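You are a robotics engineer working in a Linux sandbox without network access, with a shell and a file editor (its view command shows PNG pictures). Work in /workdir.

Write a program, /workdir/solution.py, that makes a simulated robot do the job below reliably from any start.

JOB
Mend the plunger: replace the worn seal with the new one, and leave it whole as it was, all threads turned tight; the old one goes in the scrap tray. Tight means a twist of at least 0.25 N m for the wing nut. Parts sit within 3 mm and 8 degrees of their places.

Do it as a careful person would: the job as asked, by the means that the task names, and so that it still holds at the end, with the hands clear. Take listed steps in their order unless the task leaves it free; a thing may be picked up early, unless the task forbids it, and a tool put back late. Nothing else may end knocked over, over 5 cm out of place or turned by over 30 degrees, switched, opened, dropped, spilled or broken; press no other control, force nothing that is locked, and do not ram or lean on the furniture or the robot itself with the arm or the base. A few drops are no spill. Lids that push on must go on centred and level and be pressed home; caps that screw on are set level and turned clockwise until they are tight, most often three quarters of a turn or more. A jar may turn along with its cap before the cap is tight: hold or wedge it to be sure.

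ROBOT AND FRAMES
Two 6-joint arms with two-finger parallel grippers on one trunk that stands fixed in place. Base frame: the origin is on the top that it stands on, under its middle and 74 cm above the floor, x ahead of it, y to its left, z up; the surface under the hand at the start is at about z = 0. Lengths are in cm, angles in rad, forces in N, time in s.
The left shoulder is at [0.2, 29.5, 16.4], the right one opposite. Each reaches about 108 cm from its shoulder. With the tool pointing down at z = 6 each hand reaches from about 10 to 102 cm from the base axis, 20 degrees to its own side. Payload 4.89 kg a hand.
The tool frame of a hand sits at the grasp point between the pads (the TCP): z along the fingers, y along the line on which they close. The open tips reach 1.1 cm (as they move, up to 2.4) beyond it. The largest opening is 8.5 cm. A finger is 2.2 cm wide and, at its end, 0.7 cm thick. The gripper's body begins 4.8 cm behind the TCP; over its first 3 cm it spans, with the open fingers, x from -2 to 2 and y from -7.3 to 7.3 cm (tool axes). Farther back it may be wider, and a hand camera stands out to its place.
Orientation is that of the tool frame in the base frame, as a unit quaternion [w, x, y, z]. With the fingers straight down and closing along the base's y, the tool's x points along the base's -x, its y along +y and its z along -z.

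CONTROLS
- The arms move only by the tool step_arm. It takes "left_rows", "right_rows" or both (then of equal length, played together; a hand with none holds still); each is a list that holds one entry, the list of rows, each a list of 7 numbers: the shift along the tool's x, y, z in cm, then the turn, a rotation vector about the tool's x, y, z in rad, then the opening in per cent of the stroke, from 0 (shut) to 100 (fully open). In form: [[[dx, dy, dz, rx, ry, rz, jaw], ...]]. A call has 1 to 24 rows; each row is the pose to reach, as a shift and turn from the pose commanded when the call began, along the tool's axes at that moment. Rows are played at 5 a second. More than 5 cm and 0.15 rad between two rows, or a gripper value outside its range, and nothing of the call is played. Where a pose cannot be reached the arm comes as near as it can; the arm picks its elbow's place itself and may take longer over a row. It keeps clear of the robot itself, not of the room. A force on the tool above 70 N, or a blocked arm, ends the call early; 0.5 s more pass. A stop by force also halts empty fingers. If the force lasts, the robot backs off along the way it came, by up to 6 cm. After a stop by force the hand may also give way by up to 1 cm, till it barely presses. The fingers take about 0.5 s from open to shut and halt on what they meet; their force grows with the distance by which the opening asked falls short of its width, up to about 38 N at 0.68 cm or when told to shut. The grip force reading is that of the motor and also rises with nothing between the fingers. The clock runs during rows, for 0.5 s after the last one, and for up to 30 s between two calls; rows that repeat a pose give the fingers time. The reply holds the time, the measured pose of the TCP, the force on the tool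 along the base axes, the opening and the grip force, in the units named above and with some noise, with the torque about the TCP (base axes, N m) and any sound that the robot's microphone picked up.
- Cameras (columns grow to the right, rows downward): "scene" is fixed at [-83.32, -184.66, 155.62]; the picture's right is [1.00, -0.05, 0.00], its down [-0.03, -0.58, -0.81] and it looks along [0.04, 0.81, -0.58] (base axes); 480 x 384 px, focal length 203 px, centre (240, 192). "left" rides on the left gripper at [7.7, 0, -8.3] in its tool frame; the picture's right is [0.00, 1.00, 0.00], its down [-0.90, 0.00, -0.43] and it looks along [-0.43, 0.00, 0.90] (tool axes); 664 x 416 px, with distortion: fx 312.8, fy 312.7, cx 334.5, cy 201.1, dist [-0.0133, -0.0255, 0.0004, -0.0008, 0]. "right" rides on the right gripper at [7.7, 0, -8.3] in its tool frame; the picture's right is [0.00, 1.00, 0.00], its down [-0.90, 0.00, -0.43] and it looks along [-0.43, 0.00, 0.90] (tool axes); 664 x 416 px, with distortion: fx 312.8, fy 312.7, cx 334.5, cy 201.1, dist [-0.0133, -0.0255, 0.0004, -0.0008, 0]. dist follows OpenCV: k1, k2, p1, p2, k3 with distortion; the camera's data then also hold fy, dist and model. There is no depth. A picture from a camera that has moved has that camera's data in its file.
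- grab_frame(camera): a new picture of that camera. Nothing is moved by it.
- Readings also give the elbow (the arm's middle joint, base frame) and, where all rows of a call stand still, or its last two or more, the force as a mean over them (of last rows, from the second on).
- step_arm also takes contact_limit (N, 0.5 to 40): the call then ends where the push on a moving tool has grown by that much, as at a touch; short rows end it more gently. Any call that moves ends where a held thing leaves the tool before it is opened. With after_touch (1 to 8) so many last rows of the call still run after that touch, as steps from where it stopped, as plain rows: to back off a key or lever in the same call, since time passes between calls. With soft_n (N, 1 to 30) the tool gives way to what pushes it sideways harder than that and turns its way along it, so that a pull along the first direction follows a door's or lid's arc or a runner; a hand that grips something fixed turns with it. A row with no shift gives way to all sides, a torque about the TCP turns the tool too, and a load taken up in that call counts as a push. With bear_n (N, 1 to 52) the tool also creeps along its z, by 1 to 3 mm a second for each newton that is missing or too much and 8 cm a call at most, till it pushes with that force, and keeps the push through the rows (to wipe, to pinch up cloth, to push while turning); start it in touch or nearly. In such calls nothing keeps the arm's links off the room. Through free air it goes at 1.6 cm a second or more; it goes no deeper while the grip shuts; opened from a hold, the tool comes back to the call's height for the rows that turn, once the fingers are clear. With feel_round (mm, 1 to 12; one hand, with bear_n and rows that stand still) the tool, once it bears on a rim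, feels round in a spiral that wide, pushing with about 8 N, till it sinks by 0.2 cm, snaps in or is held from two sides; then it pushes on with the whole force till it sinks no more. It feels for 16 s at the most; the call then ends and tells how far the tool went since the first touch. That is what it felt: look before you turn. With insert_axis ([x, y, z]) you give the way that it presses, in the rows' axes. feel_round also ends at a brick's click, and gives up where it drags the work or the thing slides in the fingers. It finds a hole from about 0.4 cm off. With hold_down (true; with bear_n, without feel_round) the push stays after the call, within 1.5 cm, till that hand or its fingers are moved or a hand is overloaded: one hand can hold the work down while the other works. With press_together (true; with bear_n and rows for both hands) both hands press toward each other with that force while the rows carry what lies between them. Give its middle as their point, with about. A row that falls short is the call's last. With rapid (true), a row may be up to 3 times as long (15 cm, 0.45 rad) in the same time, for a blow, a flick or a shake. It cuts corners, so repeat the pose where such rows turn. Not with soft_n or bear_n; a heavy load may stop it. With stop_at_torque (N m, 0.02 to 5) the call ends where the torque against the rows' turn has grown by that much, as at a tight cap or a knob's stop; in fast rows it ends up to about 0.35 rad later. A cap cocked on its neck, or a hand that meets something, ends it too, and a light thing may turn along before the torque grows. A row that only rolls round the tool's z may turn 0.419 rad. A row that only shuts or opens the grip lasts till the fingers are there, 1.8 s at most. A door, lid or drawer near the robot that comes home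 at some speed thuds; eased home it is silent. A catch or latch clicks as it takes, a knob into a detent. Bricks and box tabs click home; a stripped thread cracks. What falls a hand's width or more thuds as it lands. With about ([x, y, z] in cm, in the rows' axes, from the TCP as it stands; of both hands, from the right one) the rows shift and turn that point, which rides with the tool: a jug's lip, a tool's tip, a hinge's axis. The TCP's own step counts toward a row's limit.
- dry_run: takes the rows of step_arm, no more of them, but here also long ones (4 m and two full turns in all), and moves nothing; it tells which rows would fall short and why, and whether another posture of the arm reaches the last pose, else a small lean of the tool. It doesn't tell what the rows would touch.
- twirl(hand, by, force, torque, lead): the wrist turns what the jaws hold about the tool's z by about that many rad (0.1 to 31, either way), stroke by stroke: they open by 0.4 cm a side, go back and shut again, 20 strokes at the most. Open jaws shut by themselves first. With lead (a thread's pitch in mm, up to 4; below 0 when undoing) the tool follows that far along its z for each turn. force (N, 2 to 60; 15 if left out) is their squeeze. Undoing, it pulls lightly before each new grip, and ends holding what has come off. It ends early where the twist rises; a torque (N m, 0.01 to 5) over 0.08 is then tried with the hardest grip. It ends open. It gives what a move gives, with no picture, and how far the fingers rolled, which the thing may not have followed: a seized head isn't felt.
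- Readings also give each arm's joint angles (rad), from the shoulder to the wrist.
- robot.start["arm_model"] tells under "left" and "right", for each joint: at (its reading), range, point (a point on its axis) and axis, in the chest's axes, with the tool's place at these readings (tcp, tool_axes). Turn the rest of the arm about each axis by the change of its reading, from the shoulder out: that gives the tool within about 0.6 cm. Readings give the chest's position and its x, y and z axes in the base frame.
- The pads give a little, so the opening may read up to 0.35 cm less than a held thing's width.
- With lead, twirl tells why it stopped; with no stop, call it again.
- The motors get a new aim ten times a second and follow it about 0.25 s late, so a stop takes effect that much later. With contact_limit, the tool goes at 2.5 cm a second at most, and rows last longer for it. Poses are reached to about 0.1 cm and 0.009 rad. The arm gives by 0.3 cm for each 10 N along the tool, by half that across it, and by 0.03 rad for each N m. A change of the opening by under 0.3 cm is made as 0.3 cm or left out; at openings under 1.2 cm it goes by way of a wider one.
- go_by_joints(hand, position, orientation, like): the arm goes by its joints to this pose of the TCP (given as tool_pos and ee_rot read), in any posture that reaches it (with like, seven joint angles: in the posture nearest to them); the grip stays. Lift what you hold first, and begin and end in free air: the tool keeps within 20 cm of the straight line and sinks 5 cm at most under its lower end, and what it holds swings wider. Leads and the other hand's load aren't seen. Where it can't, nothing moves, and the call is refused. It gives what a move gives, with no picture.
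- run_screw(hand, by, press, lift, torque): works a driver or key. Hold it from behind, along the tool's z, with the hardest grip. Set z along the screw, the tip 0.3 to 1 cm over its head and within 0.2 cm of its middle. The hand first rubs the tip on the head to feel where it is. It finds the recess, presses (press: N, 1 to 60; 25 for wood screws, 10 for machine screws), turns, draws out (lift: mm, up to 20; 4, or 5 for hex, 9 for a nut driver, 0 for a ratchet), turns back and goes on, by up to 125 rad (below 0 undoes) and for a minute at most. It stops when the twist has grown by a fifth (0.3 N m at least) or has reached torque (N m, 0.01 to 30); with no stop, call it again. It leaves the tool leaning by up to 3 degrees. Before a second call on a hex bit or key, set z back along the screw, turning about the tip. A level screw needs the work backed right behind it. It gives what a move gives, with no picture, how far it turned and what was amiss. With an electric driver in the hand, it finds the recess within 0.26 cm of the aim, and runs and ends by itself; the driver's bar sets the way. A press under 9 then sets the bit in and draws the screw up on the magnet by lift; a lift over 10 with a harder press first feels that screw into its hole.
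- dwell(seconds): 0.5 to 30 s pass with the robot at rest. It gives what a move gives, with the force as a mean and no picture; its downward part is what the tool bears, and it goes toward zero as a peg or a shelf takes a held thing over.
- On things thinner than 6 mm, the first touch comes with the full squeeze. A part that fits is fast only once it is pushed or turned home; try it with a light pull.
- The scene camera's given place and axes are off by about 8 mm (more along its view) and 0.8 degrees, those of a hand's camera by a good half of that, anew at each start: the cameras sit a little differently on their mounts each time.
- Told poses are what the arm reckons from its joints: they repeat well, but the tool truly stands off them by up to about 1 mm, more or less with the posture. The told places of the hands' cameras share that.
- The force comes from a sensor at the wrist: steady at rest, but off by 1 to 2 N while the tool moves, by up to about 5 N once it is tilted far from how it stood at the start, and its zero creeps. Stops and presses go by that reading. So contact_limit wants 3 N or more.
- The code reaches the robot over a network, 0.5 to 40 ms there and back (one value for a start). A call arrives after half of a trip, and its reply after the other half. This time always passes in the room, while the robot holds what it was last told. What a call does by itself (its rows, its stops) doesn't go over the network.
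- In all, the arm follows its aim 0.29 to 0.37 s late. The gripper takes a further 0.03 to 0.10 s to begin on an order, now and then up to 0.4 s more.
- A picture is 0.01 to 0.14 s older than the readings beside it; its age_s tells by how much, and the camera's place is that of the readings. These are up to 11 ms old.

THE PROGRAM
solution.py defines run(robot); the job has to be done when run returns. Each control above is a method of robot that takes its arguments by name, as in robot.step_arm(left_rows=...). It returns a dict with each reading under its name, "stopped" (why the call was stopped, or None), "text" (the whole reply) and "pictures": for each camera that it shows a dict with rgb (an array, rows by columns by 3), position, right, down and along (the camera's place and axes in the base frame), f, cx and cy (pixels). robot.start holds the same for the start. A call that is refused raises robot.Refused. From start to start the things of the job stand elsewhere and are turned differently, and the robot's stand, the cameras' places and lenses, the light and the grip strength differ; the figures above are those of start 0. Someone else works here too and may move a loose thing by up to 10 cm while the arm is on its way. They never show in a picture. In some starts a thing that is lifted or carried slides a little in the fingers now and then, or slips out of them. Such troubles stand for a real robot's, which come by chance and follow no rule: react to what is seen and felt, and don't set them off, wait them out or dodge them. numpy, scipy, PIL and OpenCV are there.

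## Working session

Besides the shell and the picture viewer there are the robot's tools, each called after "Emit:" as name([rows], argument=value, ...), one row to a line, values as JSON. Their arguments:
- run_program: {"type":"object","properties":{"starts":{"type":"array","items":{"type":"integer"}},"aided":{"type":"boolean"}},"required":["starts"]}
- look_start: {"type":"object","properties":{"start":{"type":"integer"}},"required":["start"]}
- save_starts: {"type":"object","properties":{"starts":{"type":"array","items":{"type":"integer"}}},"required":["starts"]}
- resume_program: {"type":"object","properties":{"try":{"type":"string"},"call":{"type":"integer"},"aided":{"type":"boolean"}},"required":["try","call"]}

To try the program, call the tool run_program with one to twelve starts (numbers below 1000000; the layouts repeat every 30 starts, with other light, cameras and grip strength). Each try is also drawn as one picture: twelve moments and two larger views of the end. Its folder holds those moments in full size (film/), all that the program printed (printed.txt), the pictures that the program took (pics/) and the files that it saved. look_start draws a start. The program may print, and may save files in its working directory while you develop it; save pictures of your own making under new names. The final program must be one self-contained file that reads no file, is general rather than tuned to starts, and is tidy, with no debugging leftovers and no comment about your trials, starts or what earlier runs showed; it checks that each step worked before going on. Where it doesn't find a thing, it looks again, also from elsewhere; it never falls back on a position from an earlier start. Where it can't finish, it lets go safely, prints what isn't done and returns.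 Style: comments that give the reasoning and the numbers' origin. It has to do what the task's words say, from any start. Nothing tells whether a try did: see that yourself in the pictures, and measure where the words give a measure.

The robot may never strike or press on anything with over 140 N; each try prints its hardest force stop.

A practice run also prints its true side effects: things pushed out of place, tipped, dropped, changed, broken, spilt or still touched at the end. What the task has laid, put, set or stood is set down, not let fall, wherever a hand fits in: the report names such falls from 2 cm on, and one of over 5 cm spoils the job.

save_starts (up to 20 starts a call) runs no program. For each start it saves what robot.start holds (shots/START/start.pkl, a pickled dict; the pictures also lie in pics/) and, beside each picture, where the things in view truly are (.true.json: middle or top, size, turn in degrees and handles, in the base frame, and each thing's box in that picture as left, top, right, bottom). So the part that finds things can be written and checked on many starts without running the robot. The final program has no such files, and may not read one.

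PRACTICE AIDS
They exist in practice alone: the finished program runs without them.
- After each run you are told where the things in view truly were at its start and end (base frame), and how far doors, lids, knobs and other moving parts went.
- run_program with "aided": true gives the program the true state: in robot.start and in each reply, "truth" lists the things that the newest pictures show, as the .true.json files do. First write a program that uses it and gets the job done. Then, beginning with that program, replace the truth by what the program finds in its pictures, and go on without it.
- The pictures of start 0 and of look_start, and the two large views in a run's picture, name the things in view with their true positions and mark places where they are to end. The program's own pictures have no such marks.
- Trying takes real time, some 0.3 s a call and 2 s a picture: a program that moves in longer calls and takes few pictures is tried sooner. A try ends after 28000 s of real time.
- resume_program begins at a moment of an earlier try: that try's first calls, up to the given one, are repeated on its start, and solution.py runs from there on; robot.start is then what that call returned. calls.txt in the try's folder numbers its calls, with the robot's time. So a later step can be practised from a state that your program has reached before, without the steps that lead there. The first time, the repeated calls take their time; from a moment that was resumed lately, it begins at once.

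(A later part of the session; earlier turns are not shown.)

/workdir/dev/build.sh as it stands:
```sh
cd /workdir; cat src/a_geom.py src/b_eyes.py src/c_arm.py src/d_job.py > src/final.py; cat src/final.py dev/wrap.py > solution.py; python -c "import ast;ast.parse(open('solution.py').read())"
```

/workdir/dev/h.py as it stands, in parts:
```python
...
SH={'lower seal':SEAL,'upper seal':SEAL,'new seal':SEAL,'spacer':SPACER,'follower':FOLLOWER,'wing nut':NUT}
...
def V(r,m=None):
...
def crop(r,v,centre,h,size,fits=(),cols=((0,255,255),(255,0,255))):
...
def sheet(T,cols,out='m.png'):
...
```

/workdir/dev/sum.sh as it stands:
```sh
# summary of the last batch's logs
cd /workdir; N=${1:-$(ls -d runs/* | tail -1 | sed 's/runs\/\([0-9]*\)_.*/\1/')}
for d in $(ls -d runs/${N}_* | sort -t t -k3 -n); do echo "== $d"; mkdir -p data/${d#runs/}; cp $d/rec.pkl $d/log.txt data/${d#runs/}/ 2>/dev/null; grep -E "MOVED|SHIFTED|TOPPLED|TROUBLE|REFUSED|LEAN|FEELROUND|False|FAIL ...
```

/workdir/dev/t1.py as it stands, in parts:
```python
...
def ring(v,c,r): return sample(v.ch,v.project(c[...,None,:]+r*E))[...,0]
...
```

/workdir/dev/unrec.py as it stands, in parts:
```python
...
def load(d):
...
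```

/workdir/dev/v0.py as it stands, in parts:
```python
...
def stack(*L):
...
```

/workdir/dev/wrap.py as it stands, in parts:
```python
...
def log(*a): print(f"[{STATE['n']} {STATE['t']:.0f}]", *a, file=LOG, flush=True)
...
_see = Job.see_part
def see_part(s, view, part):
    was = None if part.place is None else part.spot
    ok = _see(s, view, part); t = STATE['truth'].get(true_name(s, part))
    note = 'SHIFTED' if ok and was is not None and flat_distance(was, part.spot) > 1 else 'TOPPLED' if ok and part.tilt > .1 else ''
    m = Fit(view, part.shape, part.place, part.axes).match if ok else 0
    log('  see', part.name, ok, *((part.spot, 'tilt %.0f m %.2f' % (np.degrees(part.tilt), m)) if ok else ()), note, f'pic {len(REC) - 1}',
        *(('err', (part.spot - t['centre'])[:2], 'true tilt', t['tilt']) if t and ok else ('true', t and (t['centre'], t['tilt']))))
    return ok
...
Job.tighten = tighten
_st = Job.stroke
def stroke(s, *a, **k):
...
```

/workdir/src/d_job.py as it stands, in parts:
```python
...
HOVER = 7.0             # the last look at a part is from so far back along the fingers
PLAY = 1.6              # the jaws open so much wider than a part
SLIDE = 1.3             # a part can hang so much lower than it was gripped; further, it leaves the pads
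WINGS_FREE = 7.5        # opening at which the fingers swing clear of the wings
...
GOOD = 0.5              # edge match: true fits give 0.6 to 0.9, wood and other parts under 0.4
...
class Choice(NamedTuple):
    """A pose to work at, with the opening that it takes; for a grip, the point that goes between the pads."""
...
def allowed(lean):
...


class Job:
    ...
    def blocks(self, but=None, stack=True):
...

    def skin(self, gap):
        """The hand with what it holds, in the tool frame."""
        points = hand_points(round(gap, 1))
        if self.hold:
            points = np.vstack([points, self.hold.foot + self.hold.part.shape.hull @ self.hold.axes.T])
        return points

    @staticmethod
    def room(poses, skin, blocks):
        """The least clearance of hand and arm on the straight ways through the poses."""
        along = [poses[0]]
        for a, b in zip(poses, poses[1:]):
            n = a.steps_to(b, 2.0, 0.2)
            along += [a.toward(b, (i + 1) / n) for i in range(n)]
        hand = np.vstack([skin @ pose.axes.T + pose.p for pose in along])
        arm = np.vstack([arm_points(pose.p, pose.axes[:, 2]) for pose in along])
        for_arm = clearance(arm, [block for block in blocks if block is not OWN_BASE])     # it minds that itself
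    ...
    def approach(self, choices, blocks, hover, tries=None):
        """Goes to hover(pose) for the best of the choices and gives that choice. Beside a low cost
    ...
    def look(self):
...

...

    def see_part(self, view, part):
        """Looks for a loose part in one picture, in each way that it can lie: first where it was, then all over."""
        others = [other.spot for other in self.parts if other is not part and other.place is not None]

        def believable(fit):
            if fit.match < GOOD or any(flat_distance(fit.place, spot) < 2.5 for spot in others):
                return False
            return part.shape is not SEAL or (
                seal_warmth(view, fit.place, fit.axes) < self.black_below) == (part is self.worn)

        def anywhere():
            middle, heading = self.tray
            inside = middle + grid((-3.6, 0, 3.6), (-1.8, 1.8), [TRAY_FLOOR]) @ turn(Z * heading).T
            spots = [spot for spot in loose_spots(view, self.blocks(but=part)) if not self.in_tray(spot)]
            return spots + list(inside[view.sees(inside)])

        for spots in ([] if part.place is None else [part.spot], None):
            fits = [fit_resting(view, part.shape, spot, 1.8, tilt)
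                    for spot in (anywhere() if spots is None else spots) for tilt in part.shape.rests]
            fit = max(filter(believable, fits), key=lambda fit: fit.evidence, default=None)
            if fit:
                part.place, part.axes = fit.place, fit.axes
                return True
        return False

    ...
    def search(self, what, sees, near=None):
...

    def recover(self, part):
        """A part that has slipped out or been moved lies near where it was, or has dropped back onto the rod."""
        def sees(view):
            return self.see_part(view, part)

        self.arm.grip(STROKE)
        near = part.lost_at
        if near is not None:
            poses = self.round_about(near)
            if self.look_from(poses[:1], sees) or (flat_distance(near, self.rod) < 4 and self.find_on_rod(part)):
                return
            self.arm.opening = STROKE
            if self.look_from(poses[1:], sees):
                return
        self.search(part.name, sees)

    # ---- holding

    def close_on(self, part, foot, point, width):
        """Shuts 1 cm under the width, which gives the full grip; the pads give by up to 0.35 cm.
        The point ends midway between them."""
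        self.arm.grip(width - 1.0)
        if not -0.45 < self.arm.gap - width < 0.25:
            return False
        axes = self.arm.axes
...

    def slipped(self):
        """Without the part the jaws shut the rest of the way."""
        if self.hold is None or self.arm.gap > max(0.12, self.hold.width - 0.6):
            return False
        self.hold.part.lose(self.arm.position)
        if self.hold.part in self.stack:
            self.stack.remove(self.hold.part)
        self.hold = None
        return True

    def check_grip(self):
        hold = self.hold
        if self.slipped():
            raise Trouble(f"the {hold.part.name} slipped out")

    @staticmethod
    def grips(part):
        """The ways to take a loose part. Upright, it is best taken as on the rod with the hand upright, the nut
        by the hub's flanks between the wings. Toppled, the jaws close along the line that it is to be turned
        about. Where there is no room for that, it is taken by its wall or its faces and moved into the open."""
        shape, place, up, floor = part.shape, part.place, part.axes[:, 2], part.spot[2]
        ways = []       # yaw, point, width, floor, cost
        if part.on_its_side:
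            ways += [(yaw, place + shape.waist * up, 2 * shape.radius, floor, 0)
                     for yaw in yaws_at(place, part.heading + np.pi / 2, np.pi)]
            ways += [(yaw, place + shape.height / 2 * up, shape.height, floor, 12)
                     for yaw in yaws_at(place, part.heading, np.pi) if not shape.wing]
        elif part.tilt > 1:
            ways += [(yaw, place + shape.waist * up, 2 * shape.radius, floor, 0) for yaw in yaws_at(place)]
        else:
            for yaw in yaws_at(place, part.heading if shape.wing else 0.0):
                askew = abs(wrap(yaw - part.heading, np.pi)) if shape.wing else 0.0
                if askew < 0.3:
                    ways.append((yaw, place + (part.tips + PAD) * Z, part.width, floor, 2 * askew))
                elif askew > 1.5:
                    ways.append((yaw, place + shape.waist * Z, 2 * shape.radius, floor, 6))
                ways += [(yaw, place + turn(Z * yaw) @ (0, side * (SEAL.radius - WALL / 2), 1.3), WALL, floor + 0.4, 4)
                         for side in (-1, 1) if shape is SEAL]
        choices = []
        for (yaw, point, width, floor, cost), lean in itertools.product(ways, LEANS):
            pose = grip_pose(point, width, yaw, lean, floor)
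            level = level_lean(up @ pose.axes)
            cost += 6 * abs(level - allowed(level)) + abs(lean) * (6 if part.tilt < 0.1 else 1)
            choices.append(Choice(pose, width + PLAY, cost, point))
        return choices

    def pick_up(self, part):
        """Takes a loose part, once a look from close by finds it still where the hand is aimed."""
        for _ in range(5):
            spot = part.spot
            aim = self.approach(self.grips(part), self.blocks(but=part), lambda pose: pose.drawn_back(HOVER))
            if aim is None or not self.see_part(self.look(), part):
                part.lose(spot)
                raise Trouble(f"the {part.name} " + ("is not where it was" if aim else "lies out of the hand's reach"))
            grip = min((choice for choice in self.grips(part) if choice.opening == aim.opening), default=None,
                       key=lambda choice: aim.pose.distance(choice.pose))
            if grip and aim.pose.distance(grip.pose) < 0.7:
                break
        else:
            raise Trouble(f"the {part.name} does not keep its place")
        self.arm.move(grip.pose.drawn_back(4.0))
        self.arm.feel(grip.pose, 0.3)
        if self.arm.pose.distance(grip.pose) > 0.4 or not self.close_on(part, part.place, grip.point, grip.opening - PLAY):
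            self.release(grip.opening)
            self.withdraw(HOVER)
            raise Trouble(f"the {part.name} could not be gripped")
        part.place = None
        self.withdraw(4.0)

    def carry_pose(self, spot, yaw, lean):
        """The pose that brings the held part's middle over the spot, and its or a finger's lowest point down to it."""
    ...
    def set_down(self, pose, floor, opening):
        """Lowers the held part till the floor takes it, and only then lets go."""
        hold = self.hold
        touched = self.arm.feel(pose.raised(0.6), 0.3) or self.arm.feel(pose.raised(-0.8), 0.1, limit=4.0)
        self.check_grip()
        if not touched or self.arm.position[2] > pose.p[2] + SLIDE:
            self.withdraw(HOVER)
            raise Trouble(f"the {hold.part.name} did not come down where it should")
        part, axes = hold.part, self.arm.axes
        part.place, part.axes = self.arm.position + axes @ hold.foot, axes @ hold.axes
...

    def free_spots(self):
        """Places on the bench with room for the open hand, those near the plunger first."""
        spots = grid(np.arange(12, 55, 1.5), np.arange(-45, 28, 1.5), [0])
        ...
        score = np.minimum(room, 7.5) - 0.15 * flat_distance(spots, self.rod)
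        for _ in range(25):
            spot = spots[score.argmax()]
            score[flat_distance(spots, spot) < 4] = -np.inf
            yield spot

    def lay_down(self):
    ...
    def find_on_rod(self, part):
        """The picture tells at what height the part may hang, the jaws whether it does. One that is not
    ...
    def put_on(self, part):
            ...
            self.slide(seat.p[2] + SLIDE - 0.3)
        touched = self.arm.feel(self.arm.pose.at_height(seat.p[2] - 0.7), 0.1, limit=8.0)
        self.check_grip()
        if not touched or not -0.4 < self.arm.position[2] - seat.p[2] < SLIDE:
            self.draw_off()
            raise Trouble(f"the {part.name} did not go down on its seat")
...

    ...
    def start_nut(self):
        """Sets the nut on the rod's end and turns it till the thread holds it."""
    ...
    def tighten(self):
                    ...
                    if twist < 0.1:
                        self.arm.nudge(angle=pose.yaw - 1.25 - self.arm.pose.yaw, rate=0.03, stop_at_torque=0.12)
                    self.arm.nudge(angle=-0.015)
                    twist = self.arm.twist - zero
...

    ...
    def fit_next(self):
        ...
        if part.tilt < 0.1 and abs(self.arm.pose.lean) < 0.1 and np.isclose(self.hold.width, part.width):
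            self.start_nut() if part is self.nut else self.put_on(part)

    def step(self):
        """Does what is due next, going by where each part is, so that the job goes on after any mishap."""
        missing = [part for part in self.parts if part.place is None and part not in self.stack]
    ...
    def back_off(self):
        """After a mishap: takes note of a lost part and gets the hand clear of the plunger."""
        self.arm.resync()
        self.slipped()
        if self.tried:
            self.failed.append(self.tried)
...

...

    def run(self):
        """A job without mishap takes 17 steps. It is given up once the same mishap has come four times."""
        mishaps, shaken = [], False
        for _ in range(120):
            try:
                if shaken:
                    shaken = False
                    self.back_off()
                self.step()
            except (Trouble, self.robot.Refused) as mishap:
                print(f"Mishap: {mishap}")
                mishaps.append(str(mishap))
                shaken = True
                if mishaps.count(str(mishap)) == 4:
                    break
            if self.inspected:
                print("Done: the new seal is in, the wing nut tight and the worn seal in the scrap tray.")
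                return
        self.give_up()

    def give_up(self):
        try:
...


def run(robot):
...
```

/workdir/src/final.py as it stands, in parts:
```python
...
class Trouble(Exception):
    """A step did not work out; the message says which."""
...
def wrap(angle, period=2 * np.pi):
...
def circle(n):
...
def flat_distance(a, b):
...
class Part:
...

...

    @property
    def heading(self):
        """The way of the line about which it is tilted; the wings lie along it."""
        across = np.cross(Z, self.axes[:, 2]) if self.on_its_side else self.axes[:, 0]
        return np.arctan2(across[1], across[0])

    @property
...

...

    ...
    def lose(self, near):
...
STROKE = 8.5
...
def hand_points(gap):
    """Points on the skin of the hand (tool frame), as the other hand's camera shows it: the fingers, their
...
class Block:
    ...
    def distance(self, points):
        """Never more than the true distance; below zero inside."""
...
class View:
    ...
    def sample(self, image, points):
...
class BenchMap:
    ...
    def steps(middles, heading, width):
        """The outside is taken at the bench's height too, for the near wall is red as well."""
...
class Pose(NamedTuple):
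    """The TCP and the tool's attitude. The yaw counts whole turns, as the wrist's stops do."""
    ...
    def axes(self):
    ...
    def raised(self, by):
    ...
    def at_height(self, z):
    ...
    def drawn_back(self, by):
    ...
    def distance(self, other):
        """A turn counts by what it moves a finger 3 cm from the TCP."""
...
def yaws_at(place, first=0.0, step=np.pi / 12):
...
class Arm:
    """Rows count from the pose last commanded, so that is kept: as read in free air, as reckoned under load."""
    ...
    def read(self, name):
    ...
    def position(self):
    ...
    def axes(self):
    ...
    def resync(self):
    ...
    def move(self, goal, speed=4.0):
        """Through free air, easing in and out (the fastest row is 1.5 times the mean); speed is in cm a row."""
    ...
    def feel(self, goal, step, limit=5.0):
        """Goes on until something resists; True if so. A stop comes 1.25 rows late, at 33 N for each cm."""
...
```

```bash
cd /workdir; awk '$1>=222 && $1<=264' runs/026_start19/calls_dev.txt | cut -c1-170; grep -E "take_off|lay_down|put_on|scrap" runs/026_start19/calls_dev.txt | awk '{print $1,$3,$6,$(NF-1),$NF}' | tr '\n' ';' | cut -c1-2500
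```

```text
223 521.8 ['pick_up'] [24.0, 4.46, 20.5] [0.05, 0.41, 0.61] [-0.1, -0.01, 0.01] 6.8 0.1
224 523.6 ['pick_up'] [24.03, 4.58, 9.42] [0.1, 0.37, 0.55] [-0.03, -0.04, 0.01] 6.8 0.1
226 526.2 ['pick_up'] [24.03, 4.38, 6.4] [0.35, 0.3, 0.59] [-0.03, 0.04, 0.02] 6.8 0.1
227 529.9 ['pick_up'] [24.09, 4.38, 2.39] [0.0, 0.0, 0.8] [-0.01, 0.0, 0.02] 6.8 0.1
228 531.1 ['pick_up'] [24.08, 4.37, 2.41] [0.31, 0.0, 1.15] [-0.04, 0.05, 0.01] 5.12 33.3
229 532.7 ['pick_up'] [24.07, 4.39, 6.41] [0.2, -0.11, 0.34] [0.02, 0.05, 0.0] 5.12 33.9
231 535.6 ['put_on'] [24.01, 4.32, 20.48] [0.2, 0.23, 0.44] [-0.03, 0.02, 0.0] 5.08 39.2
232 540.5 ['put_on'] [15.11, 2.93, 20.49] [0.56, 0.17, 0.42] [-0.04, 0.06, 0.02] 5.08 39.0
233 541.7 ['put_on'] [15.03, 2.95, 18.13] [0.47, 0.25, 0.32] [-0.05, 0.03, 0.01] 5.08 39.3
234 544.2 ['put_on'] [14.99, 2.94, 16.64] [0.3, 0.2, 0.5] [-0.03, 0.07, 0.03] 5.08 39.4
235 547.8 ['put_on'] [15.07, 2.97, 15.29] [0.5, 0.4, 0.7] [0.0, 0.06, 0.02] 5.08 39.7
236 550.1 ['put_on'] [15.07, 2.97, 13.21] [0.3, 0.4, 0.6] [-0.05, 0.05, 0.01] 5.08 39.4
237 554.3 ['put_on'] [15.05, 2.96, 11.67] [0.4, 0.0, 3.4] [-0.09, 0.12, 0.03] 5.08 39.7
238 559.5 ['put_on'] [15.02, 2.96, 17.99] [0.6, 0.3, 0.3] [-0.05, 0.08, -0.01] 5.08 39.6
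239 562.2 ['put_on'] [15.06, 2.96, 20.48] [0.3, 0.3, 0.1] [-0.05, 0.03, 0.0] 5.08 39.8
241 567.2 ['lay_down'] [23.99, 4.45, 20.53] [0.01, 0.14, 0.45] [-0.04, 0.01, 0.01] 5.08 39.3
242 569.9 ['lay_down'] [24.04, 4.54, 6.46] [0.15, 0.31, 0.55] [0.01, 0.04, 0.0] 5.08 39.6
243 573.1 ['lay_down'] [24.03, 4.54, 3.01] [0.3, -0.1, 0.7] [-0.01, 0.03, 0.01] 5.08 40.2
244 575.8 ['lay_down'] [23.98, 4.47, 2.12] [0.4, 0.1, 1.2] [-0.01, 0.04, 0.02] 5.08 39.6
245 577.0 ['lay_down'] [23.98, 4.47, 2.12] [0.36, 0.35, 0.69] [-0.02, 0.04, 0.02] 6.87 0.0
246 579.3 ['lay_down'] [24.04, 4.45, 9.1] [0.33, 0.21, 0.49] [-0.03, 0.09, -0.02] 6.87 0.1
248 584.7 ['pick_up'] [24.04, 4.43, 9.4] [0.15, 0.09, 0.45] [-0.04, 0.04, -0.01] 6.87 0.1
250 587.1 ['pick_up'] [24.04, 4.44, 6.45] [0.73, 0.54, 0.72] [-0.05, 0.06, 0.03] 6.87 0.0
251 590.7 ['pick_up'] [24.06, 4.47, 2.4] [0.2, 0.4, 0.9] [-0.06, 0.04, 0.03] 6.87 0.0
252 592.0 ['pick_up'] [24.06, 4.47, 2.43] [0.29, 0.68, 1.44] [-0.11, 0.06, 0.02] 5.08 33.8
253 593.6 ['pick_up'] [24.03, 4.44, 6.37] [0.51, 0.25, 0.21] [-0.04, 0.09, 0.0] 5.08 34.3
255 596.5 ['put_on'] [23.96, 4.36, 20.56] [0.34, 0.27, 0.26] [-0.07, 0.07, 0.0] 5.08 34.2
256 600.8 ['put_on'] [15.11, 2.96, 20.43] [1.1, 0.39, 0.49] [-0.04, 0.16, -0.01] 5.08 34.9
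257 602.0 ['put_on'] [15.06, 2.93, 18.12] [0.64, 0.76, 0.41] [-0.07, 0.07, 0.01] 5.08 34.0
258 604.4 ['put_on'] [15.05, 2.9, 16.71] [0.9, 0.4, 0.8] [-0.05, 0.15, 0.02] 5.08 34.0
259 608.3 ['put_on'] [15.05, 3.0, 15.29] [0.4, 0.5, 0.7] [-0.04, 0.05, 0.01] 5.08 33.7
260 610.5 ['put_on'] [15.08, 2.99, 13.28] [0.9, 1.3, 0.4] [-0.11, 0.1, 0.03] 5.08 33.8
261 614.6 ['put_on'] [15.11, 3.02, 12.0] [0.8, 0.4, 1.3] [-0.05, 0.08, 0.04] 5.08 34.0
262 615.8 ['put_on'] [15.11, 3.02, 12.0] [0.73, 0.51, 0.7] [-0.11, 0.12, 0.05] 6.8 0.1
263 618.3 ['put_on'] [15.05, 2.95, 20.45] [0.93, 0.65, 0.1] [-0.13, 0.18, 0.0] 6.8 0.0
97 ['lay_down'] 20.44] 2.28 35.9;98 ['lay_down'] 6.72] 2.28 36.0;99 ['lay_down'] 3.22] 2.28 36.0;100 ['lay_down'] 2.67] 2.28 36.5;101 ['lay_down'] 2.66] 3.88 0.1;102 ['lay_down'] 9.67] 3.88 0.0;104 ['take_off'] 20.49] 4.61 0.0;105 ['take_off'] 20.52] 4.61 0.1;106 ['take_off'] 19.56] 4.61 0.1;107 ['take_off'] 15.47] 4.61 0.1;108 ['take_off'] 13.94] 4.61 0.1;109 ['take_off'] 13.96] 2.95 37.4;110 ['take_off'] 20.54] 2.95 37.5;112 ['lay_down'] 20.43] 2.95 37.4;113 ['lay_down'] 7.78] 2.95 37.0;114 ['lay_down'] 4.32] 2.95 37.4;115 ['lay_down'] 3.74] 2.95 37.8;116 ['lay_down'] 3.73] 4.61 0.0;117 ['lay_down'] 10.7] 4.61 0.1;119 ['take_off'] 20.6] 6.8 0.0;120 ['take_off'] 20.41] 6.8 0.1;121 ['take_off'] 19.55] 6.8 0.1;122 ['take_off'] 13.68] 6.8 0.0;123 ['take_off'] 12.24] 6.8 0.1;124 ['take_off'] 12.25] 5.17 33.8;125 ['take_off'] 14.14] 5.17 34.0;126 ['take_off'] 22.08] 5.17 34.0;128 ['lay_down'] 22.06] 5.17 33.9;129 ['lay_down'] 6.46] 5.17 34.2;130 ['lay_down'] 3.07] 5.17 34.3;131 ['lay_down'] 2.46] 5.17 34.2;132 ['lay_down'] 2.45] 6.85 0.1;133 ['lay_down'] 9.45] 6.85 0.0;135 ['take_off'] 20.49] 5.75 0.0;136 ['take_off'] 20.54] 5.75 0.0;137 ['take_off'] 19.44] 5.75 0.0;138 ['take_off']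 12.22] 5.75 0.1;139 ['take_off'] 10.77] 5.75 0.0;140 ['take_off'] 10.73] 4.05 39.8;141 ['take_off'] 17.18] 4.05 39.4;142 ['take_off'] 20.51] 4.05 39.0;144 ['lay_down'] 20.54] 4.05 39.9;145 ['lay_down'] 7.7] 4.05 39.4;146 ['lay_down'] 4.36] 4.05 39.4;147 ['lay_down'] 3.74] 4.05 39.3;148 ['lay_down'] 3.74] 5.73 0.1;149 ['lay_down'] 10.72] 5.73 0.0;151 ['take_off'] 20.5] 6.8 0.1;152 ['take_off'] 20.49] 6.8 0.0;153 ['take_off'] 19.51] 6.8 0.1;154 ['take_off'] 10.7] 6.8 0.1;155 ['take_off'] 9.27] 6.8 0.0;156 ['take_off'] 9.29] 5.17 33.5;157 ['take_off'] 15.69] 5.17 34.3;158 ['take_off'] 20.54] 5.17 33.3;160 ['scrap'] 20.55] 5.17 33.6;161 ['scrap'] 20.57] 5.12 32.8;162 ['scrap'] 15.04] 5.12 32.6;164 ['scrap'] 7.16] 5.12 33.2;165 ['scrap'] 3.66] 5.12 33.3;166 ['scrap'] 2.95] 5.12 33.4;167 ['scrap'] 2.95] 6.2 0.1;168 ['scrap'] 9.94] 6.2 0.1;180 ['lay_down'] 10.64] 5.17 34.5;181 ['lay_down'] 10.61] 5.17 34.3;182 ['lay_down'] 6.6] 5.17 34.1;183 ['lay_down'] 3.22] 5.17 34.1;184 ['lay_down'] 2.63] 5.17 34.3;185 ['lay_down'] 2.63] 6.87 0.1;186 ['lay_down'] 9.44] 6.87 0.0;195 ['put_on'] 20.52] 5.12 40.5;196 ['put_on'] 20.51] 5.12 39.8;197 ['put_on'] 18.32] 5.12 40.7;198 ['put_on'] 16.86] 5.12 40.8;199 ['put_on'] 15.56] 5.12 40.4;200 ['put_on'] 10.29] 5.12 40.4;201 ['put_on'] 9.23] 5.12 40.2;202 
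```

```bash
cd /workdir; python - <<'EOF'
import re
p='src/d_job.py'; s=open(p).read()
def rep(a,b):
    global s
    assert s.count(a)==1,(s.count(a),a)
    s=s.replace(a,b)
rep("""                        self.arm.nudge(angle=pose.yaw - 1.25 - self.arm.pose.yaw, rate=0.03, stop_at_torque=0.12)
""","""                        rest = pose.yaw - 1.25 - self.arm.pose.yaw
                        self.arm.nudge(angle=max(-0.6, rest), rate=0.03, stop_at_torque=0.12)
""")
# seat: the part may have slid either way in the fingers
rep("""        touched = self.arm.feel(self.arm.pose.at_height(seat.p[2] - 0.7), 0.1, limit=8.0)
        self.check_grip()
        if not touched or not -0.4 < self.arm.position[2] - seat.p[2] < SLIDE:
""","""        touched = self.arm.feel(self.arm.pose.at_height(seat.p[2] - SLIDE), 0.1, limit=8.0)
        self.check_grip()
        if not touched or self.arm.position[2] > seat.p[2] + SLIDE:
""")
rep("""self.arm.feel(pose.raised(-0.8), 0.1, limit=4.0)""","""self.arm.feel(pose.raised(-SLIDE), 0.1, limit=4.0)""")
rep("SLIDE = 1.3             # a part can hang so much lower than it was gripped; further, it leaves the pads",
    "SLIDE = 1.3             # a part can slide so far up or down in the fingers; further, it leaves the pads")
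# proper grips first
rep("""            cost += 6 * abs(level - allowed(level)) + abs(lean) * (6 if part.tilt < 0.1 else 1)
""","""            cost += 6 * abs(level - allowed(level)) + abs(lean)
            cost += (3 + 5 * abs(lean)) * (part.tilt < 0.1 and lean != 0)
""")
rep("""WALL, floor + 0.4, 4)""","""WALL, floor + 0.4, 7)""")
rep("""2 * shape.radius, floor, 6))""","""2 * shape.radius, floor, 9))""")
# spots with room for the upright hand and its arm
rep('''        """Places on the bench with room for the open hand, those near the plunger first."""''',
    '''        """Places on the bench: first those where the upright hand and its arm have room, and of them
        those near the plunger."""''')
rep("""        for _ in range(25):
            spot = spots[score.argmax()]
            score[flat_distance(spots, spot) < 4] = -np.inf
            yield spot
""","""        cramped = []
        for _ in range(25):
            spot = spots[score.argmax()]
            score[flat_distance(spots, spot) < 4] = -np.inf
            poses = [Pose(spot + 2.5 * Z, yaw) for yaw in yaws_at(spot)]
            if sum(self.room([pose], hand_points(6.8), blocks) > 1.5 for pose in poses) > 3:
                yield spot
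            else:
                cramped.append(spot)
        yield from cramped
""")
rep("""            self.start_nut() if part is self.nut else self.put_on(part)
""","""            self.start_nut() if part is self.nut else self.put_on(part)
        else:
            self.failed.append(self.tried)
""")
# aim_at shared by pick_up and recover
a=s.index("    def pick_up(self, part):"); b=s.index("        self.arm.move(grip.pose.drawn_back(4.0))")
s=s[:a]+'''    def aim_at(self, part):
        """Brings the hand over a loose part and gives its grip, once a look from there finds it still
        where the hand is aimed. None if it is gone or out of reach."""
        for _ in range(5):
            spot = part.spot
            aim = self.approach(self.grips(part), self.blocks(but=part), lambda pose: pose.drawn_back(HOVER))
            if aim is None or not self.see_part(self.look(), part):
                break
            grip = min((choice for choice in self.grips(part) if choice.opening == aim.opening), default=None,
                       key=lambda choice: aim.pose.distance(choice.pose))
            if grip and aim.pose.distance(grip.pose) < 0.7:
                return grip
        part.lose(spot)
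        return None

    def pick_up(self, part):
        grip = self.aim_at(part)
        if grip is None:
            raise Trouble(f"the {part.name} is not where the hand can take it")
'''+s[b:]
a=s.index("    def recover(self, part):"); b=s.index("    # ---- holding")
s=s[:a]+'''    def recover(self, part):
        """A part that has slipped out or been moved has dropped back onto the rod, or lies near where it was.
        From afar other things can pass for it, so only a look from close by settles it."""
        near, mistaken = part.lost_at, []

        def sees(view):
            while self.see_part(view, part, mistaken):
                mistaken.append(part.spot)
                if self.aim_at(part):
                    return True
                self.arm.opening = STROKE
            return False

        self.arm.grip(STROKE)
        if near is None or flat_distance(near, self.rod) > 4 or not self.find_on_rod(part):
            self.arm.opening = STROKE
            try:
                self.search(part.name, sees, near)
            except Trouble:
                part.lost_at = near
                raise

'''+s[b:]
rep("""    def see_part(self, view, part):""","""    def see_part(self, view, part, but=()):""")
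rep("""        others = [other.spot for other in self.parts if other is not part and other.place is not None]
""","""        others = [*but, *(other.spot for other in self.parts if other is not part and other.place is not None)]
""")
rep("""            if fit.match < GOOD or any(flat_distance(fit.place, spot) < 2.5 for spot in others):""",
    """            if fit.match < GOOD or any(flat_distance(fit.middle, spot) < 2.5 for spot in others):""")
a=s.index("    def run(self):"); b=s.index("    def give_up(self):")
s=s[:a]+'''    def run(self):
        """A job without mishap takes 17 steps. It is given up once the same mishap has come six times."""
        mishaps, shaken = [], False
        for _ in range(120):
            try:
                if shaken:
                    shaken = False
                    self.back_off()
                self.step()
            except (Trouble, self.robot.Refused) as mishap:
                mishaps.append(self.slipped() or str(mishap))
                print(f"Mishap: {mishaps[-1]}.")
                shaken = True
                if mishaps.count(mishaps[-1]) == 6:
                    break
            if self.inspected:
                print("Done: the new seal is in, the wing nut tight and the worn seal in the scrap tray.")
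                return
        self.give_up()

'''+s[b:]
a=s.index("    def slipped(self):"); b=s.index("    @staticmethod\n    def grips")
s=s[:a]+'''    def slipped(self):
        """Without the part the jaws shut the rest of the way. Takes note of such a loss and words it."""
        if self.hold is None or self.arm.gap > max(0.12, self.hold.width - 0.6):
            return None
        part, self.hold, self.tried = self.hold.part, None, None
        part.lose(self.arm.position)
        if part in self.stack:
            self.stack.remove(part)
        return f"the {part.name} slipped out"

    def check_grip(self):
        loss = self.slipped()
        if loss:
            raise Trouble(loss)

'''+s[b:]
rep('''        """After a mishap: takes note of a lost part and gets the hand clear of the plunger."""
        self.arm.resync()
        self.slipped()
''','''        """After a mishap: gets the hand clear of the plunger, and shuns the pose that went wrong."""
        self.arm.resync()
''')
open(p,'w').write(s)
p='src/b_eyes.py'; s=open(p).read()
rep("""    @property
    def match(self):""","""    @property
    def middle(self):
        return self.place + self.axes[:, 2] * self.shape.height / 2

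    @property
    def match(self):""")
open(p,'w').write(s)
p='dev/wrap.py'; s=open(p).read()
rep("def see_part(s, view, part):","def see_part(s, view, part, *a):"); rep("ok = _see(s, view, part);","ok = _see(s, view, part, *a);")
rep("""_st = Job.stroke""","""_nu = Arm.nudge
def nudge(s, shift=(0, 0, 0), angle=0.0, **k):
    r = _nu(s, shift, angle, **k)
    if STATE['tag'][-1:] == ['tighten']: log('  twist', round(angle, 3), round(s.pose.yaw, 3), s.twist)
    return r
Arm.nudge = nudge
_st = Job.stroke""")
open(p,'w').write(s)
EOF
sh dev/build.sh
cat > dev/e15.py <<'EOF'

# drop test: each part is let go once in mid-air, tilted, to give the recovery real work
import random
_ld = Job.lay_down
DROPPED = set()
def lay_down(s):
    part = s.hold.part
    if part.name in DROPPED: return _ld(s)
    DROPPED.add(part.name)
    rng = random.Random(hash((round(s.rod[0], 2), len(DROPPED))))
    for spot in s.free_spots():
        lean = rng.choice([-1.0, -0.8, 0.65, -0.5])
        c = s.approach([Choice(s.carry_pose(spot, yaw, lean), s.hold.width + PLAY) for yaw in yaws_at(spot)], s.blocks(), lambda p: p.raised(12.0), tries=6)
        if c:
            log('  NOTE drop', part.name, spot, lean); s.arm.grip(STROKE); s.hold = None; part.lose(spot); return
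Job.lay_down = lay_down
EOF
cat src/final.py dev/wrap.py dev/e15.py > solution.py
```

```text
(no output)
```

Emit:
run_program(starts=[1,7,18,11], aided=true)

```text
start 1: the program ran to its end; ended at 871 s after 315 calls; force stops 0; side effects: none; picture: runs/027_start1/film.png
truly, at the start (base frame, cm): worn seal middle [30.0, -2.0, 7.4], turned -90.0 degrees; scrap tray top [36.9, 31.3, 0.4], turned -89.0 degrees; leaflet middle [55.1, -26.4, 13.3], turned -95.0 degrees; scrap tray middle [36.9, 31.3, 1.2], turned -89.0 degrees
truly, at the end (base frame, cm): new seal middle [24.1, -16.7, 0.8], turned 51.0 degrees; brass spacer middle [30.0, -2.0, 8.4], turned -90.0 degrees; seal middle [30.0, -2.0, 10.6], turned -90.0 degrees; follower middle [30.0, -2.0, 11.5], turned -90.0 degrees; wing nut middle [18.5, -10.3, 1.1], turned 81.0 degrees; worn seal middle [30.0, -2.0, 7.4], turned -90.0 degrees; scrap tray top [36.9, 31.3, 0.4], turned -89.0 degrees
Mishap: the wing nut slipped out.
Mishap: the wing nut was not found.
Mishap: the wing nut was not found.
Mishap: the wing nut was not found.
Mishap: the wing nut was not found.
Mishap: the wing nut was not found.
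Mishap: the wing nut was not found.
Not done: the worn seal is not in the scrap tray; the plunger is not rebuilt on the new seal; the wing nut is not tightened; the last look is lacking.

start 7: the program ran to its end; ended at 1020 s after 330 calls; force stops 0; side effects: none; picture: runs/027_start7/film.png
truly, at the start (base frame, cm): brass spacer middle [25.0, -7.0, 8.4], turned -90.0 degrees; seal middle [25.0, -7.0, 10.6], turned -90.0 degrees; follower middle [25.0, -7.0, 11.5], turned -90.0 degrees; wing nut middle [25.0, -7.0, 14.2], turned -90.0 degrees; worn seal middle [25.0, -7.0, 7.4], turned -90.0 degrees; scrap tray top [30.5, 18.9, 0.4], turned -110.0 degrees; leaflet middle [46.1, -28.6, 13.3], turned -88.0 degrees
truly, at the end (base frame, cm): new seal middle [9.5, -16.4, 0.8], turned -69.0 degrees; brass spacer middle [25.0, -7.0, 8.4], turned -90.0 degrees; seal middle [25.0, -7.0, 10.6], turned -90.0 degrees; follower middle [25.0, -7.0, 11.5], turned -90.0 degrees; wing nut middle [42.8, -6.1, 0.9], turned -33.0 degrees; worn seal middle [25.0, -7.0, 7.4], turned -90.0 degrees; scrap tray top [30.5, 18.9, 0.4], turned -110.0 degrees
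Mishap: the wing nut was not found.
Mishap: the wing nut was not found.
Mishap: the wing nut was not found.
Mishap: the wing nut was not found.
Mishap: the wing nut was not found.
Mishap: the wing nut was not found.
Not done: the worn seal is not in the scrap tray; the plunger is not rebuilt on the new seal; the wing nut is not tightened; the last look is lacking.

start 18: the program ran to its end; ended at 1116 s after 358 calls; force stops 0; side effects: none; picture: runs/027_start18/film.png
truly, at the start (base frame, cm): new seal middle [20.9, 2.3, 0.8], turned -118.0 degrees; brass spacer middle [30.0, 3.0, 8.4], turned -90.0 degrees; seal middle [30.0, 3.0, 10.6], turned -90.0 degrees; follower middle [30.0, 3.0, 11.5], turned -90.0 degrees; wing nut middle [30.0, 3.0, 14.2], turned -90.0 degrees; worn seal middle [30.0, 3.0, 7.4], turned -90.0 degrees; scrap tray top [26.9, 38.5, 0.4], turned -105.0 degrees; leaflet middle [49.7, -4.1, 13.3], turned -79.0 degrees
truly, at the end (base frame, cm): new seal middle [20.9, 2.3, 0.8], turned -118.0 degrees; brass spacer middle [30.0, 3.0, 8.4], turned -90.0 degrees; seal middle [30.0, 3.0, 10.6], turned -90.0 degrees; follower middle [30.0, 3.0, 11.5], turned -90.0 degrees; wing nut middle [27.8, -5.6, 1.1], turned 119.0 degrees; worn seal middle [30.0, 3.0, 7.4], turned -90.0 degrees; scrap tray top [26.9, 38.5, 0.4], turned -105.0 degrees
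Mishap: the wing nut was not found.
Mishap: the wing nut was not found.
Mishap: the wing nut was not found.
Mishap: the wing nut was not found.
Mishap: the wing nut was not found.
Mishap: the wing nut was not found.
Not done: the worn seal is not in the scrap tray; the plunger is not rebuilt on the new seal; the wing nut is not tightened; the last look is lacking.

start 11: the program ran to its end; ended at 1011 s after 380 calls; force stops 0; side effects: none; picture: runs/027_start11/film.png
truly, at the start (base frame, cm): new seal middle [34.5, -20.2, 0.8], turned 6.0 degrees; brass spacer middle [25.0, -7.0, 8.4], turned -90.0 degrees; seal middle [25.0, -7.0, 10.6], turned -90.0 degrees; follower middle [25.0, -7.0, 11.5], turned -90.0 degrees; worn seal middle [25.0, -7.0, 7.4], turned -90.0 degrees; leaflet middle [53.8, -21.4, 13.3], turned -87.0 degrees
truly, at the end (base frame, cm): new seal middle [34.5, -20.2, 0.8], turned 6.0 degrees; brass spacer middle [25.0, -7.0, 8.4], turned -90.0 degrees; seal middle [25.0, -7.0, 10.6], turned -90.0 degrees; follower middle [25.0, -7.0, 11.5], turned -90.0 degrees; wing nut middle [18.3, -4.2, 1.1], turned -86.0 degrees; worn seal middle [25.0, -7.0, 7.4], turned -90.0 degrees; scrap tray top [18.4, 17.1, 0.4], turned -126.0 degrees
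Mishap: the wing nut was not found.
Mishap: the wing nut was not found.
Mishap: the wing nut was not found.
Mishap: the wing nut was not found.
Mishap: the wing nut was not found.
Mishap: the wing nut was not found.
Not done: the worn seal is not in the scrap tray; the plunger is not rebuilt on the new seal; the wing nut is not tightened; the last look is lacking.
```

```bash
cd /workdir; sh dev/sum.sh 027 10 0 >/dev/null; for n in 1 7 18 11; do echo == $n; grep -v "dry:" runs/027_start$n/log.txt | cut -c1-170 | sed -n 8,24p; done
```

```text
== 1
[92 200]   stop: row 8 (right hand): the held thing left the tool [19.5, -0.87, 20.5] [0.2, 0.6, 0.6] gap 1.19 heard: thud
[92 200] back_off 
[92 200] recover wing nut
[93 202] search 
[97 208]   see wing nut False  pic 8 true ([18.5, -10.3, 1.1], 90)
[100 216]   see wing nut False  pic 9 true ([18.5, -10.3, 1.1], 90)
[103 225]   see wing nut False  pic 10 true ([18.5, -10.3, 1.1], 90)
[106 234]   see wing nut False  pic 11 true ([18.5, -10.3, 1.1], 90)
[109 242]   see wing nut False  pic 12 true ([18.5, -10.3, 1.1], 90)
[113 253]   see wing nut False  pic 13 true ([18.5, -10.3, 1.1], 90)
[117 266]   see wing nut False  pic 14 true ([18.5, -10.3, 1.1], 90)
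[121 281]   see wing nut False  pic 15 true ([18.5, -10.3, 1.1], 90)
[125 294]   see wing nut False  pic 16 true ([18.5, -10.3, 1.1], 90)
[129 307]   see wing nut False  pic 17 true ([18.5, -10.3, 1.1], 90)
[129 307] TROUBLE in search the wing nut was not found [ 16.74 -14.04  39.04]
[129 307] back_off 
[129 307] recover wing nut
== 7
[94 201]   approach (array([35.34,  0.38,  2.83]), -0.52, 0.65, 3.9) LEAN
[94 201]   NOTE drop wing nut [36.  0.  0.] 0.65
[95 203]   stop:  [35.31, 0.37, 14.82] [2.3, -0.5, 1.0] gap 8.51 heard: thud
[95 203] recover wing nut
[96 204] search 
[100 210]   see wing nut True [42.88 -6.12  0.  ] tilt 119 m 0.66 TOPPLED pic 8 err [ 0.08 -0.02] true tilt 119
[100 210]   approach None 
[100 210]   see wing nut False  pic 8 true ([42.8, -6.1, 0.9], 119)
[105 234]   see wing nut False  pic 9 true ([42.8, -6.1, 0.9], 119)
[108 244]   see wing nut False  pic 10 true ([42.8, -6.1, 0.9], 119)
[111 255]   see wing nut False  pic 11 true ([42.8, -6.1, 0.9], 119)
[114 265]   see wing nut False  pic 12 true ([42.8, -6.1, 0.9], 119)
[118 278]   see wing nut False  pic 13 true ([42.8, -6.1, 0.9], 119)
[122 292]   see wing nut False  pic 14 true ([42.8, -6.1, 0.9], 119)
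[126 306]   see wing nut False  pic 15 true ([42.8, -6.1, 0.9], 119)
[130 318]   see wing nut False  pic 16 true ([42.8, -6.1, 0.9], 119)
[134 333]   see wing nut False  pic 17 true ([42.8, -6.1, 0.9], 119)
== 18
[97 194]   approach (array([ 30.  , -11.28,   2.84]), 1.57, 0.65, 3.9) LEAN
[97 194]   NOTE drop wing nut [ 30.  -10.5   0. ] 0.65
[98 196]   stop:  [30.02, -11.29, 14.85] [-0.2, -1.8, -2.1] gap 8.48 heard: thud
[98 196] recover wing nut
[99 197] search 
[103 204]   see wing nut False  pic 8 true ([27.8, -5.6, 1.1], 90)
[106 212]   see wing nut False  pic 9 true ([27.8, -5.6, 1.1], 90)
[109 221]   see wing nut False  pic 10 true ([27.8, -5.6, 1.1], 90)
[112 231]   see wing nut False  pic 11 true ([27.8, -5.6, 1.1], 90)
[115 240]   see wing nut False  pic 12 true ([27.8, -5.6, 1.1], 90)
[119 251]   see wing nut False  pic 13 true ([27.8, -5.6, 1.1], 90)
[123 264]   see wing nut False  pic 14 true ([27.8, -5.6, 1.1], 90)
[127 278]   see wing nut True [28.82 31.51 -0.  ] tilt 119 m 0.58 TOPPLED pic 15 err [ 1.02 37.11] true tilt 90
[127 278]   approach None 
[127 278]   see wing nut False  pic 15 true ([27.8, -5.6, 1.1], 90)
[131 297]   see wing nut True [27.5  -5.75  0.  ] tilt 119 m 0.56 TOPPLED pic 16 err [-0.3  -0.15] true tilt 90
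[134 312]   approach (array([28.08, -5.35,  2.17]), 0.6, 0.0, 7.2) 
== 11
[93 204]   approach (array([ 12.89, -10.66,   2.91]), 3.4, -0.5, 3.9) LEAN
[93 204]   NOTE drop wing nut [ 13.5 -10.5   0. ] -0.5
[94 205]   stop:  [12.9, -10.69, 14.88] [-0.2, 0.3, 0.9] gap 8.53 heard: thud
[94 205] recover wing nut
[95 206] search 
[100 218]   see wing nut False  pic 8 true ([18.3, -4.2, 1.1], 90)
[103 229]   see wing nut False  pic 9 true ([18.3, -4.2, 1.1], 90)
[106 240]   see wing nut False  pic 10 true ([18.3, -4.2, 1.1], 90)
[109 251]   see wing nut False  pic 11 true ([18.3, -4.2, 1.1], 90)
[112 260]   see wing nut False  pic 12 true ([18.3, -4.2, 1.1], 90)
[116 273]   see wing nut False  pic 13 true ([18.3, -4.2, 1.1], 90)
[120 288]   see wing nut False  pic 14 true ([18.3, -4.2, 1.1], 90)
[124 302]   see wing nut False  pic 15 true ([18.3, -4.2, 1.1], 90)
[128 316]   see wing nut False  pic 16 true ([18.3, -4.2, 1.1], 90)
[132 328]   see wing nut False  pic 17 true ([18.3, -4.2, 1.1], 90)
[132 328] TROUBLE in search the wing nut was not found [ 16.75 -14.02  39.04]
[132 328] back_off 
```

```bash
cd /workdir; cat > dev/t18.py <<'EOF'
exec(open('dev/h.py').read())
T=[]
for d in ('027_start1','027_start18','027_start11','027_start7'):
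    R=load('data/'+d); L=[]
    for i,r in enumerate(R[8:],8):
        t=[t for t in r['truth'] or [] if t['name']=='wing nut' and 'centre' in t]
        if t:
            v=V(r); c=np.array(t[0]['centre'])
            if v.sees(c[None])[0]: L.append((np.linalg.norm(v.eye-c),i,c,t[0]))
    L.sort(key=lambda x:x[0]); seen=[]
    for dist,i,c,t in L:
        v=V(R[i])
        if any(np.linalg.norm(v.eye-e)<4 for e in seen): continue
        seen.append(v.eye); T.append(crop(R[i],v,c,int(1500/dist),300))
        if len(seen)==4: break
    print(d,L[0][3], [round(x[0]) for x in L[:3]])
sheet(T,4)
EOF
python dev/t18.py
```

```text
027_start1 {'name': 'wing nut', 'centre': [18.5, -10.3, 1.1], 'size': [5.6, 2.3, 2.8], 'yaw': 81.0, 'tilt': 90, 'foot_top_z': [-0.7, 2.9]} [35, 35, 35]
027_start18 {'name': 'wing nut', 'centre': [27.8, -5.6, 1.1], 'size': [5.6, 2.3, 2.8], 'yaw': 119.0, 'tilt': 90, 'foot_top_z': [-0.7, 2.9]} [17, 18, 18]
027_start11 {'name': 'wing nut', 'centre': [18.3, -4.2, 1.1], 'size': [5.6, 2.3, 2.8], 'yaw': -86.0, 'tilt': 90, 'foot_top_z': [-0.7, 2.9]} [19, 36, 36]
027_start7 {'name': 'wing nut', 'centre': [42.8, -6.1, 0.9], 'size': [5.6, 2.3, 2.8], 'yaw': -33.0, 'tilt': 119, 'foot_top_z': [-0.8, 2.6]} [36, 36, 36]
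```

View /workdir/m.png

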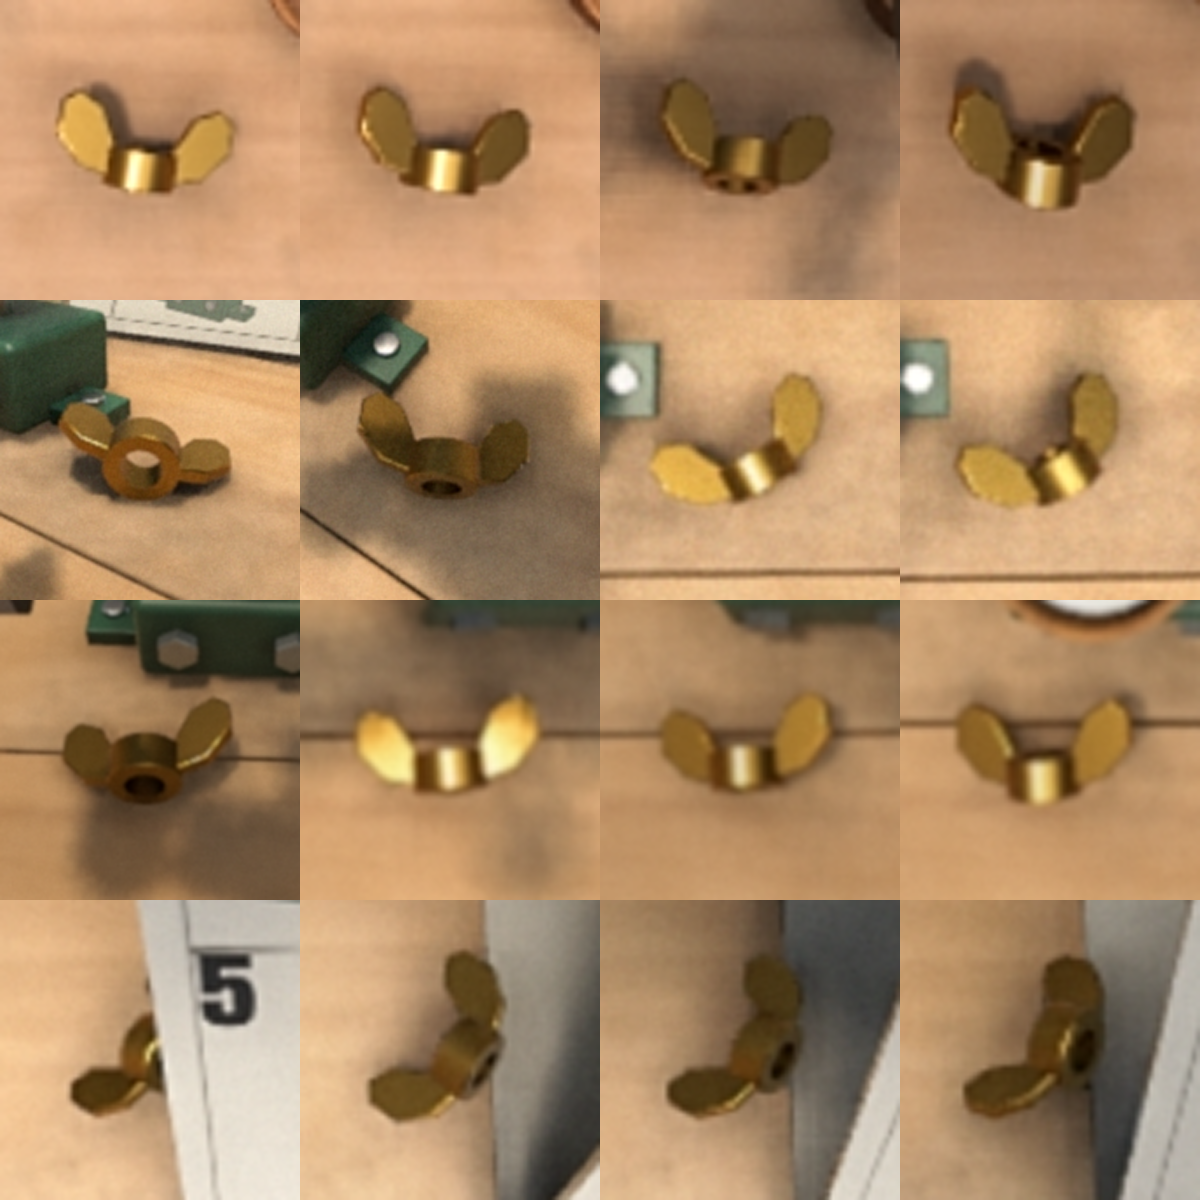

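```bash
cd /workdir; grep -v "dry:" runs/027_start18/log.txt | cut -c1-170 | sed -n 24,34p; cat > dev/t19.py <<'EOF'
exec(open('dev/h.py').read())
import glob,collections
S=collections.defaultdict(list)
def core(shape): return np.vstack([circle(12)*(a+b)/2+(f+t)/2*Z for a,b,f,t in shape.rings])
for d in sorted(glob.glob('data/026*'))+sorted(glob.glob('data/c*')):
    R=load(d)
    for r in R[1:]:
        v=None
        for t in r['truth'] or []:
            if 'centre' not in t or t['centre'][2]>3 or t.get('tilt',0)>3: continue
            n={'worn seal':'lower seal','seal':'upper seal','brass spacer':'spacer'}.get(t['name'],t['name'])
            if n not in SH or n==r['held']: continue
            v=v or V(r,R[-1]['mount'] if 'c' not in d[5] else None); c=np.array(t['centre'])
            if 'c' in d[5]: continue
            P=core(SH[n])+c-SH[n].height/2*Z
            if v.sees(P).mean()<.9: continue
            col=np.median(v.sample(v.colours,P),0); ring=circle(30)*5+c*(1,1,0); ring=ring[v.sees(ring)]
            w=np.median(v.sample(v.colours,ring),0)
            S[n].append(np.r_[col,col-w,w])
for n,a in S.items():
    a=np.array(a); print(n,len(a)); print(np.percentile(a,[0,10,50,90,100],axis=0))
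EOF
python dev/t19.py
```

```text
[134 312]   approach (array([28.08, -5.35,  2.17]), 0.6, 0.0, 7.2) 
[135 312]   see wing nut False  pic 17 true ([27.8, -5.6, 1.1], 90)
[135 312]   see wing nut False  pic 17 true ([27.8, -5.6, 1.1], 90)
[139 335]   see wing nut False  pic 18 true ([27.8, -5.6, 1.1], 90)
[139 335] TROUBLE in search the wing nut was not found [ 16.78 -13.88  39.03]
[139 335] back_off 
[139 335] recover wing nut
[140 344] search 
[144 348]   see wing nut False  pic 19 true ([27.8, -5.6, 1.1], 90)
[147 357]   see wing nut False  pic 20 true ([27.8, -5.6, 1.1], 90)
[150 365]   see wing nut False  pic 21 true ([27.8, -5.6, 1.1], 90)Traceback (most recent call last):
  File "/workdir/dev/t19.py", line 12, in <module>
    if n not in SH or n==r['held']: continue
                         ~^^^^^^^^
KeyError: 'held'
```

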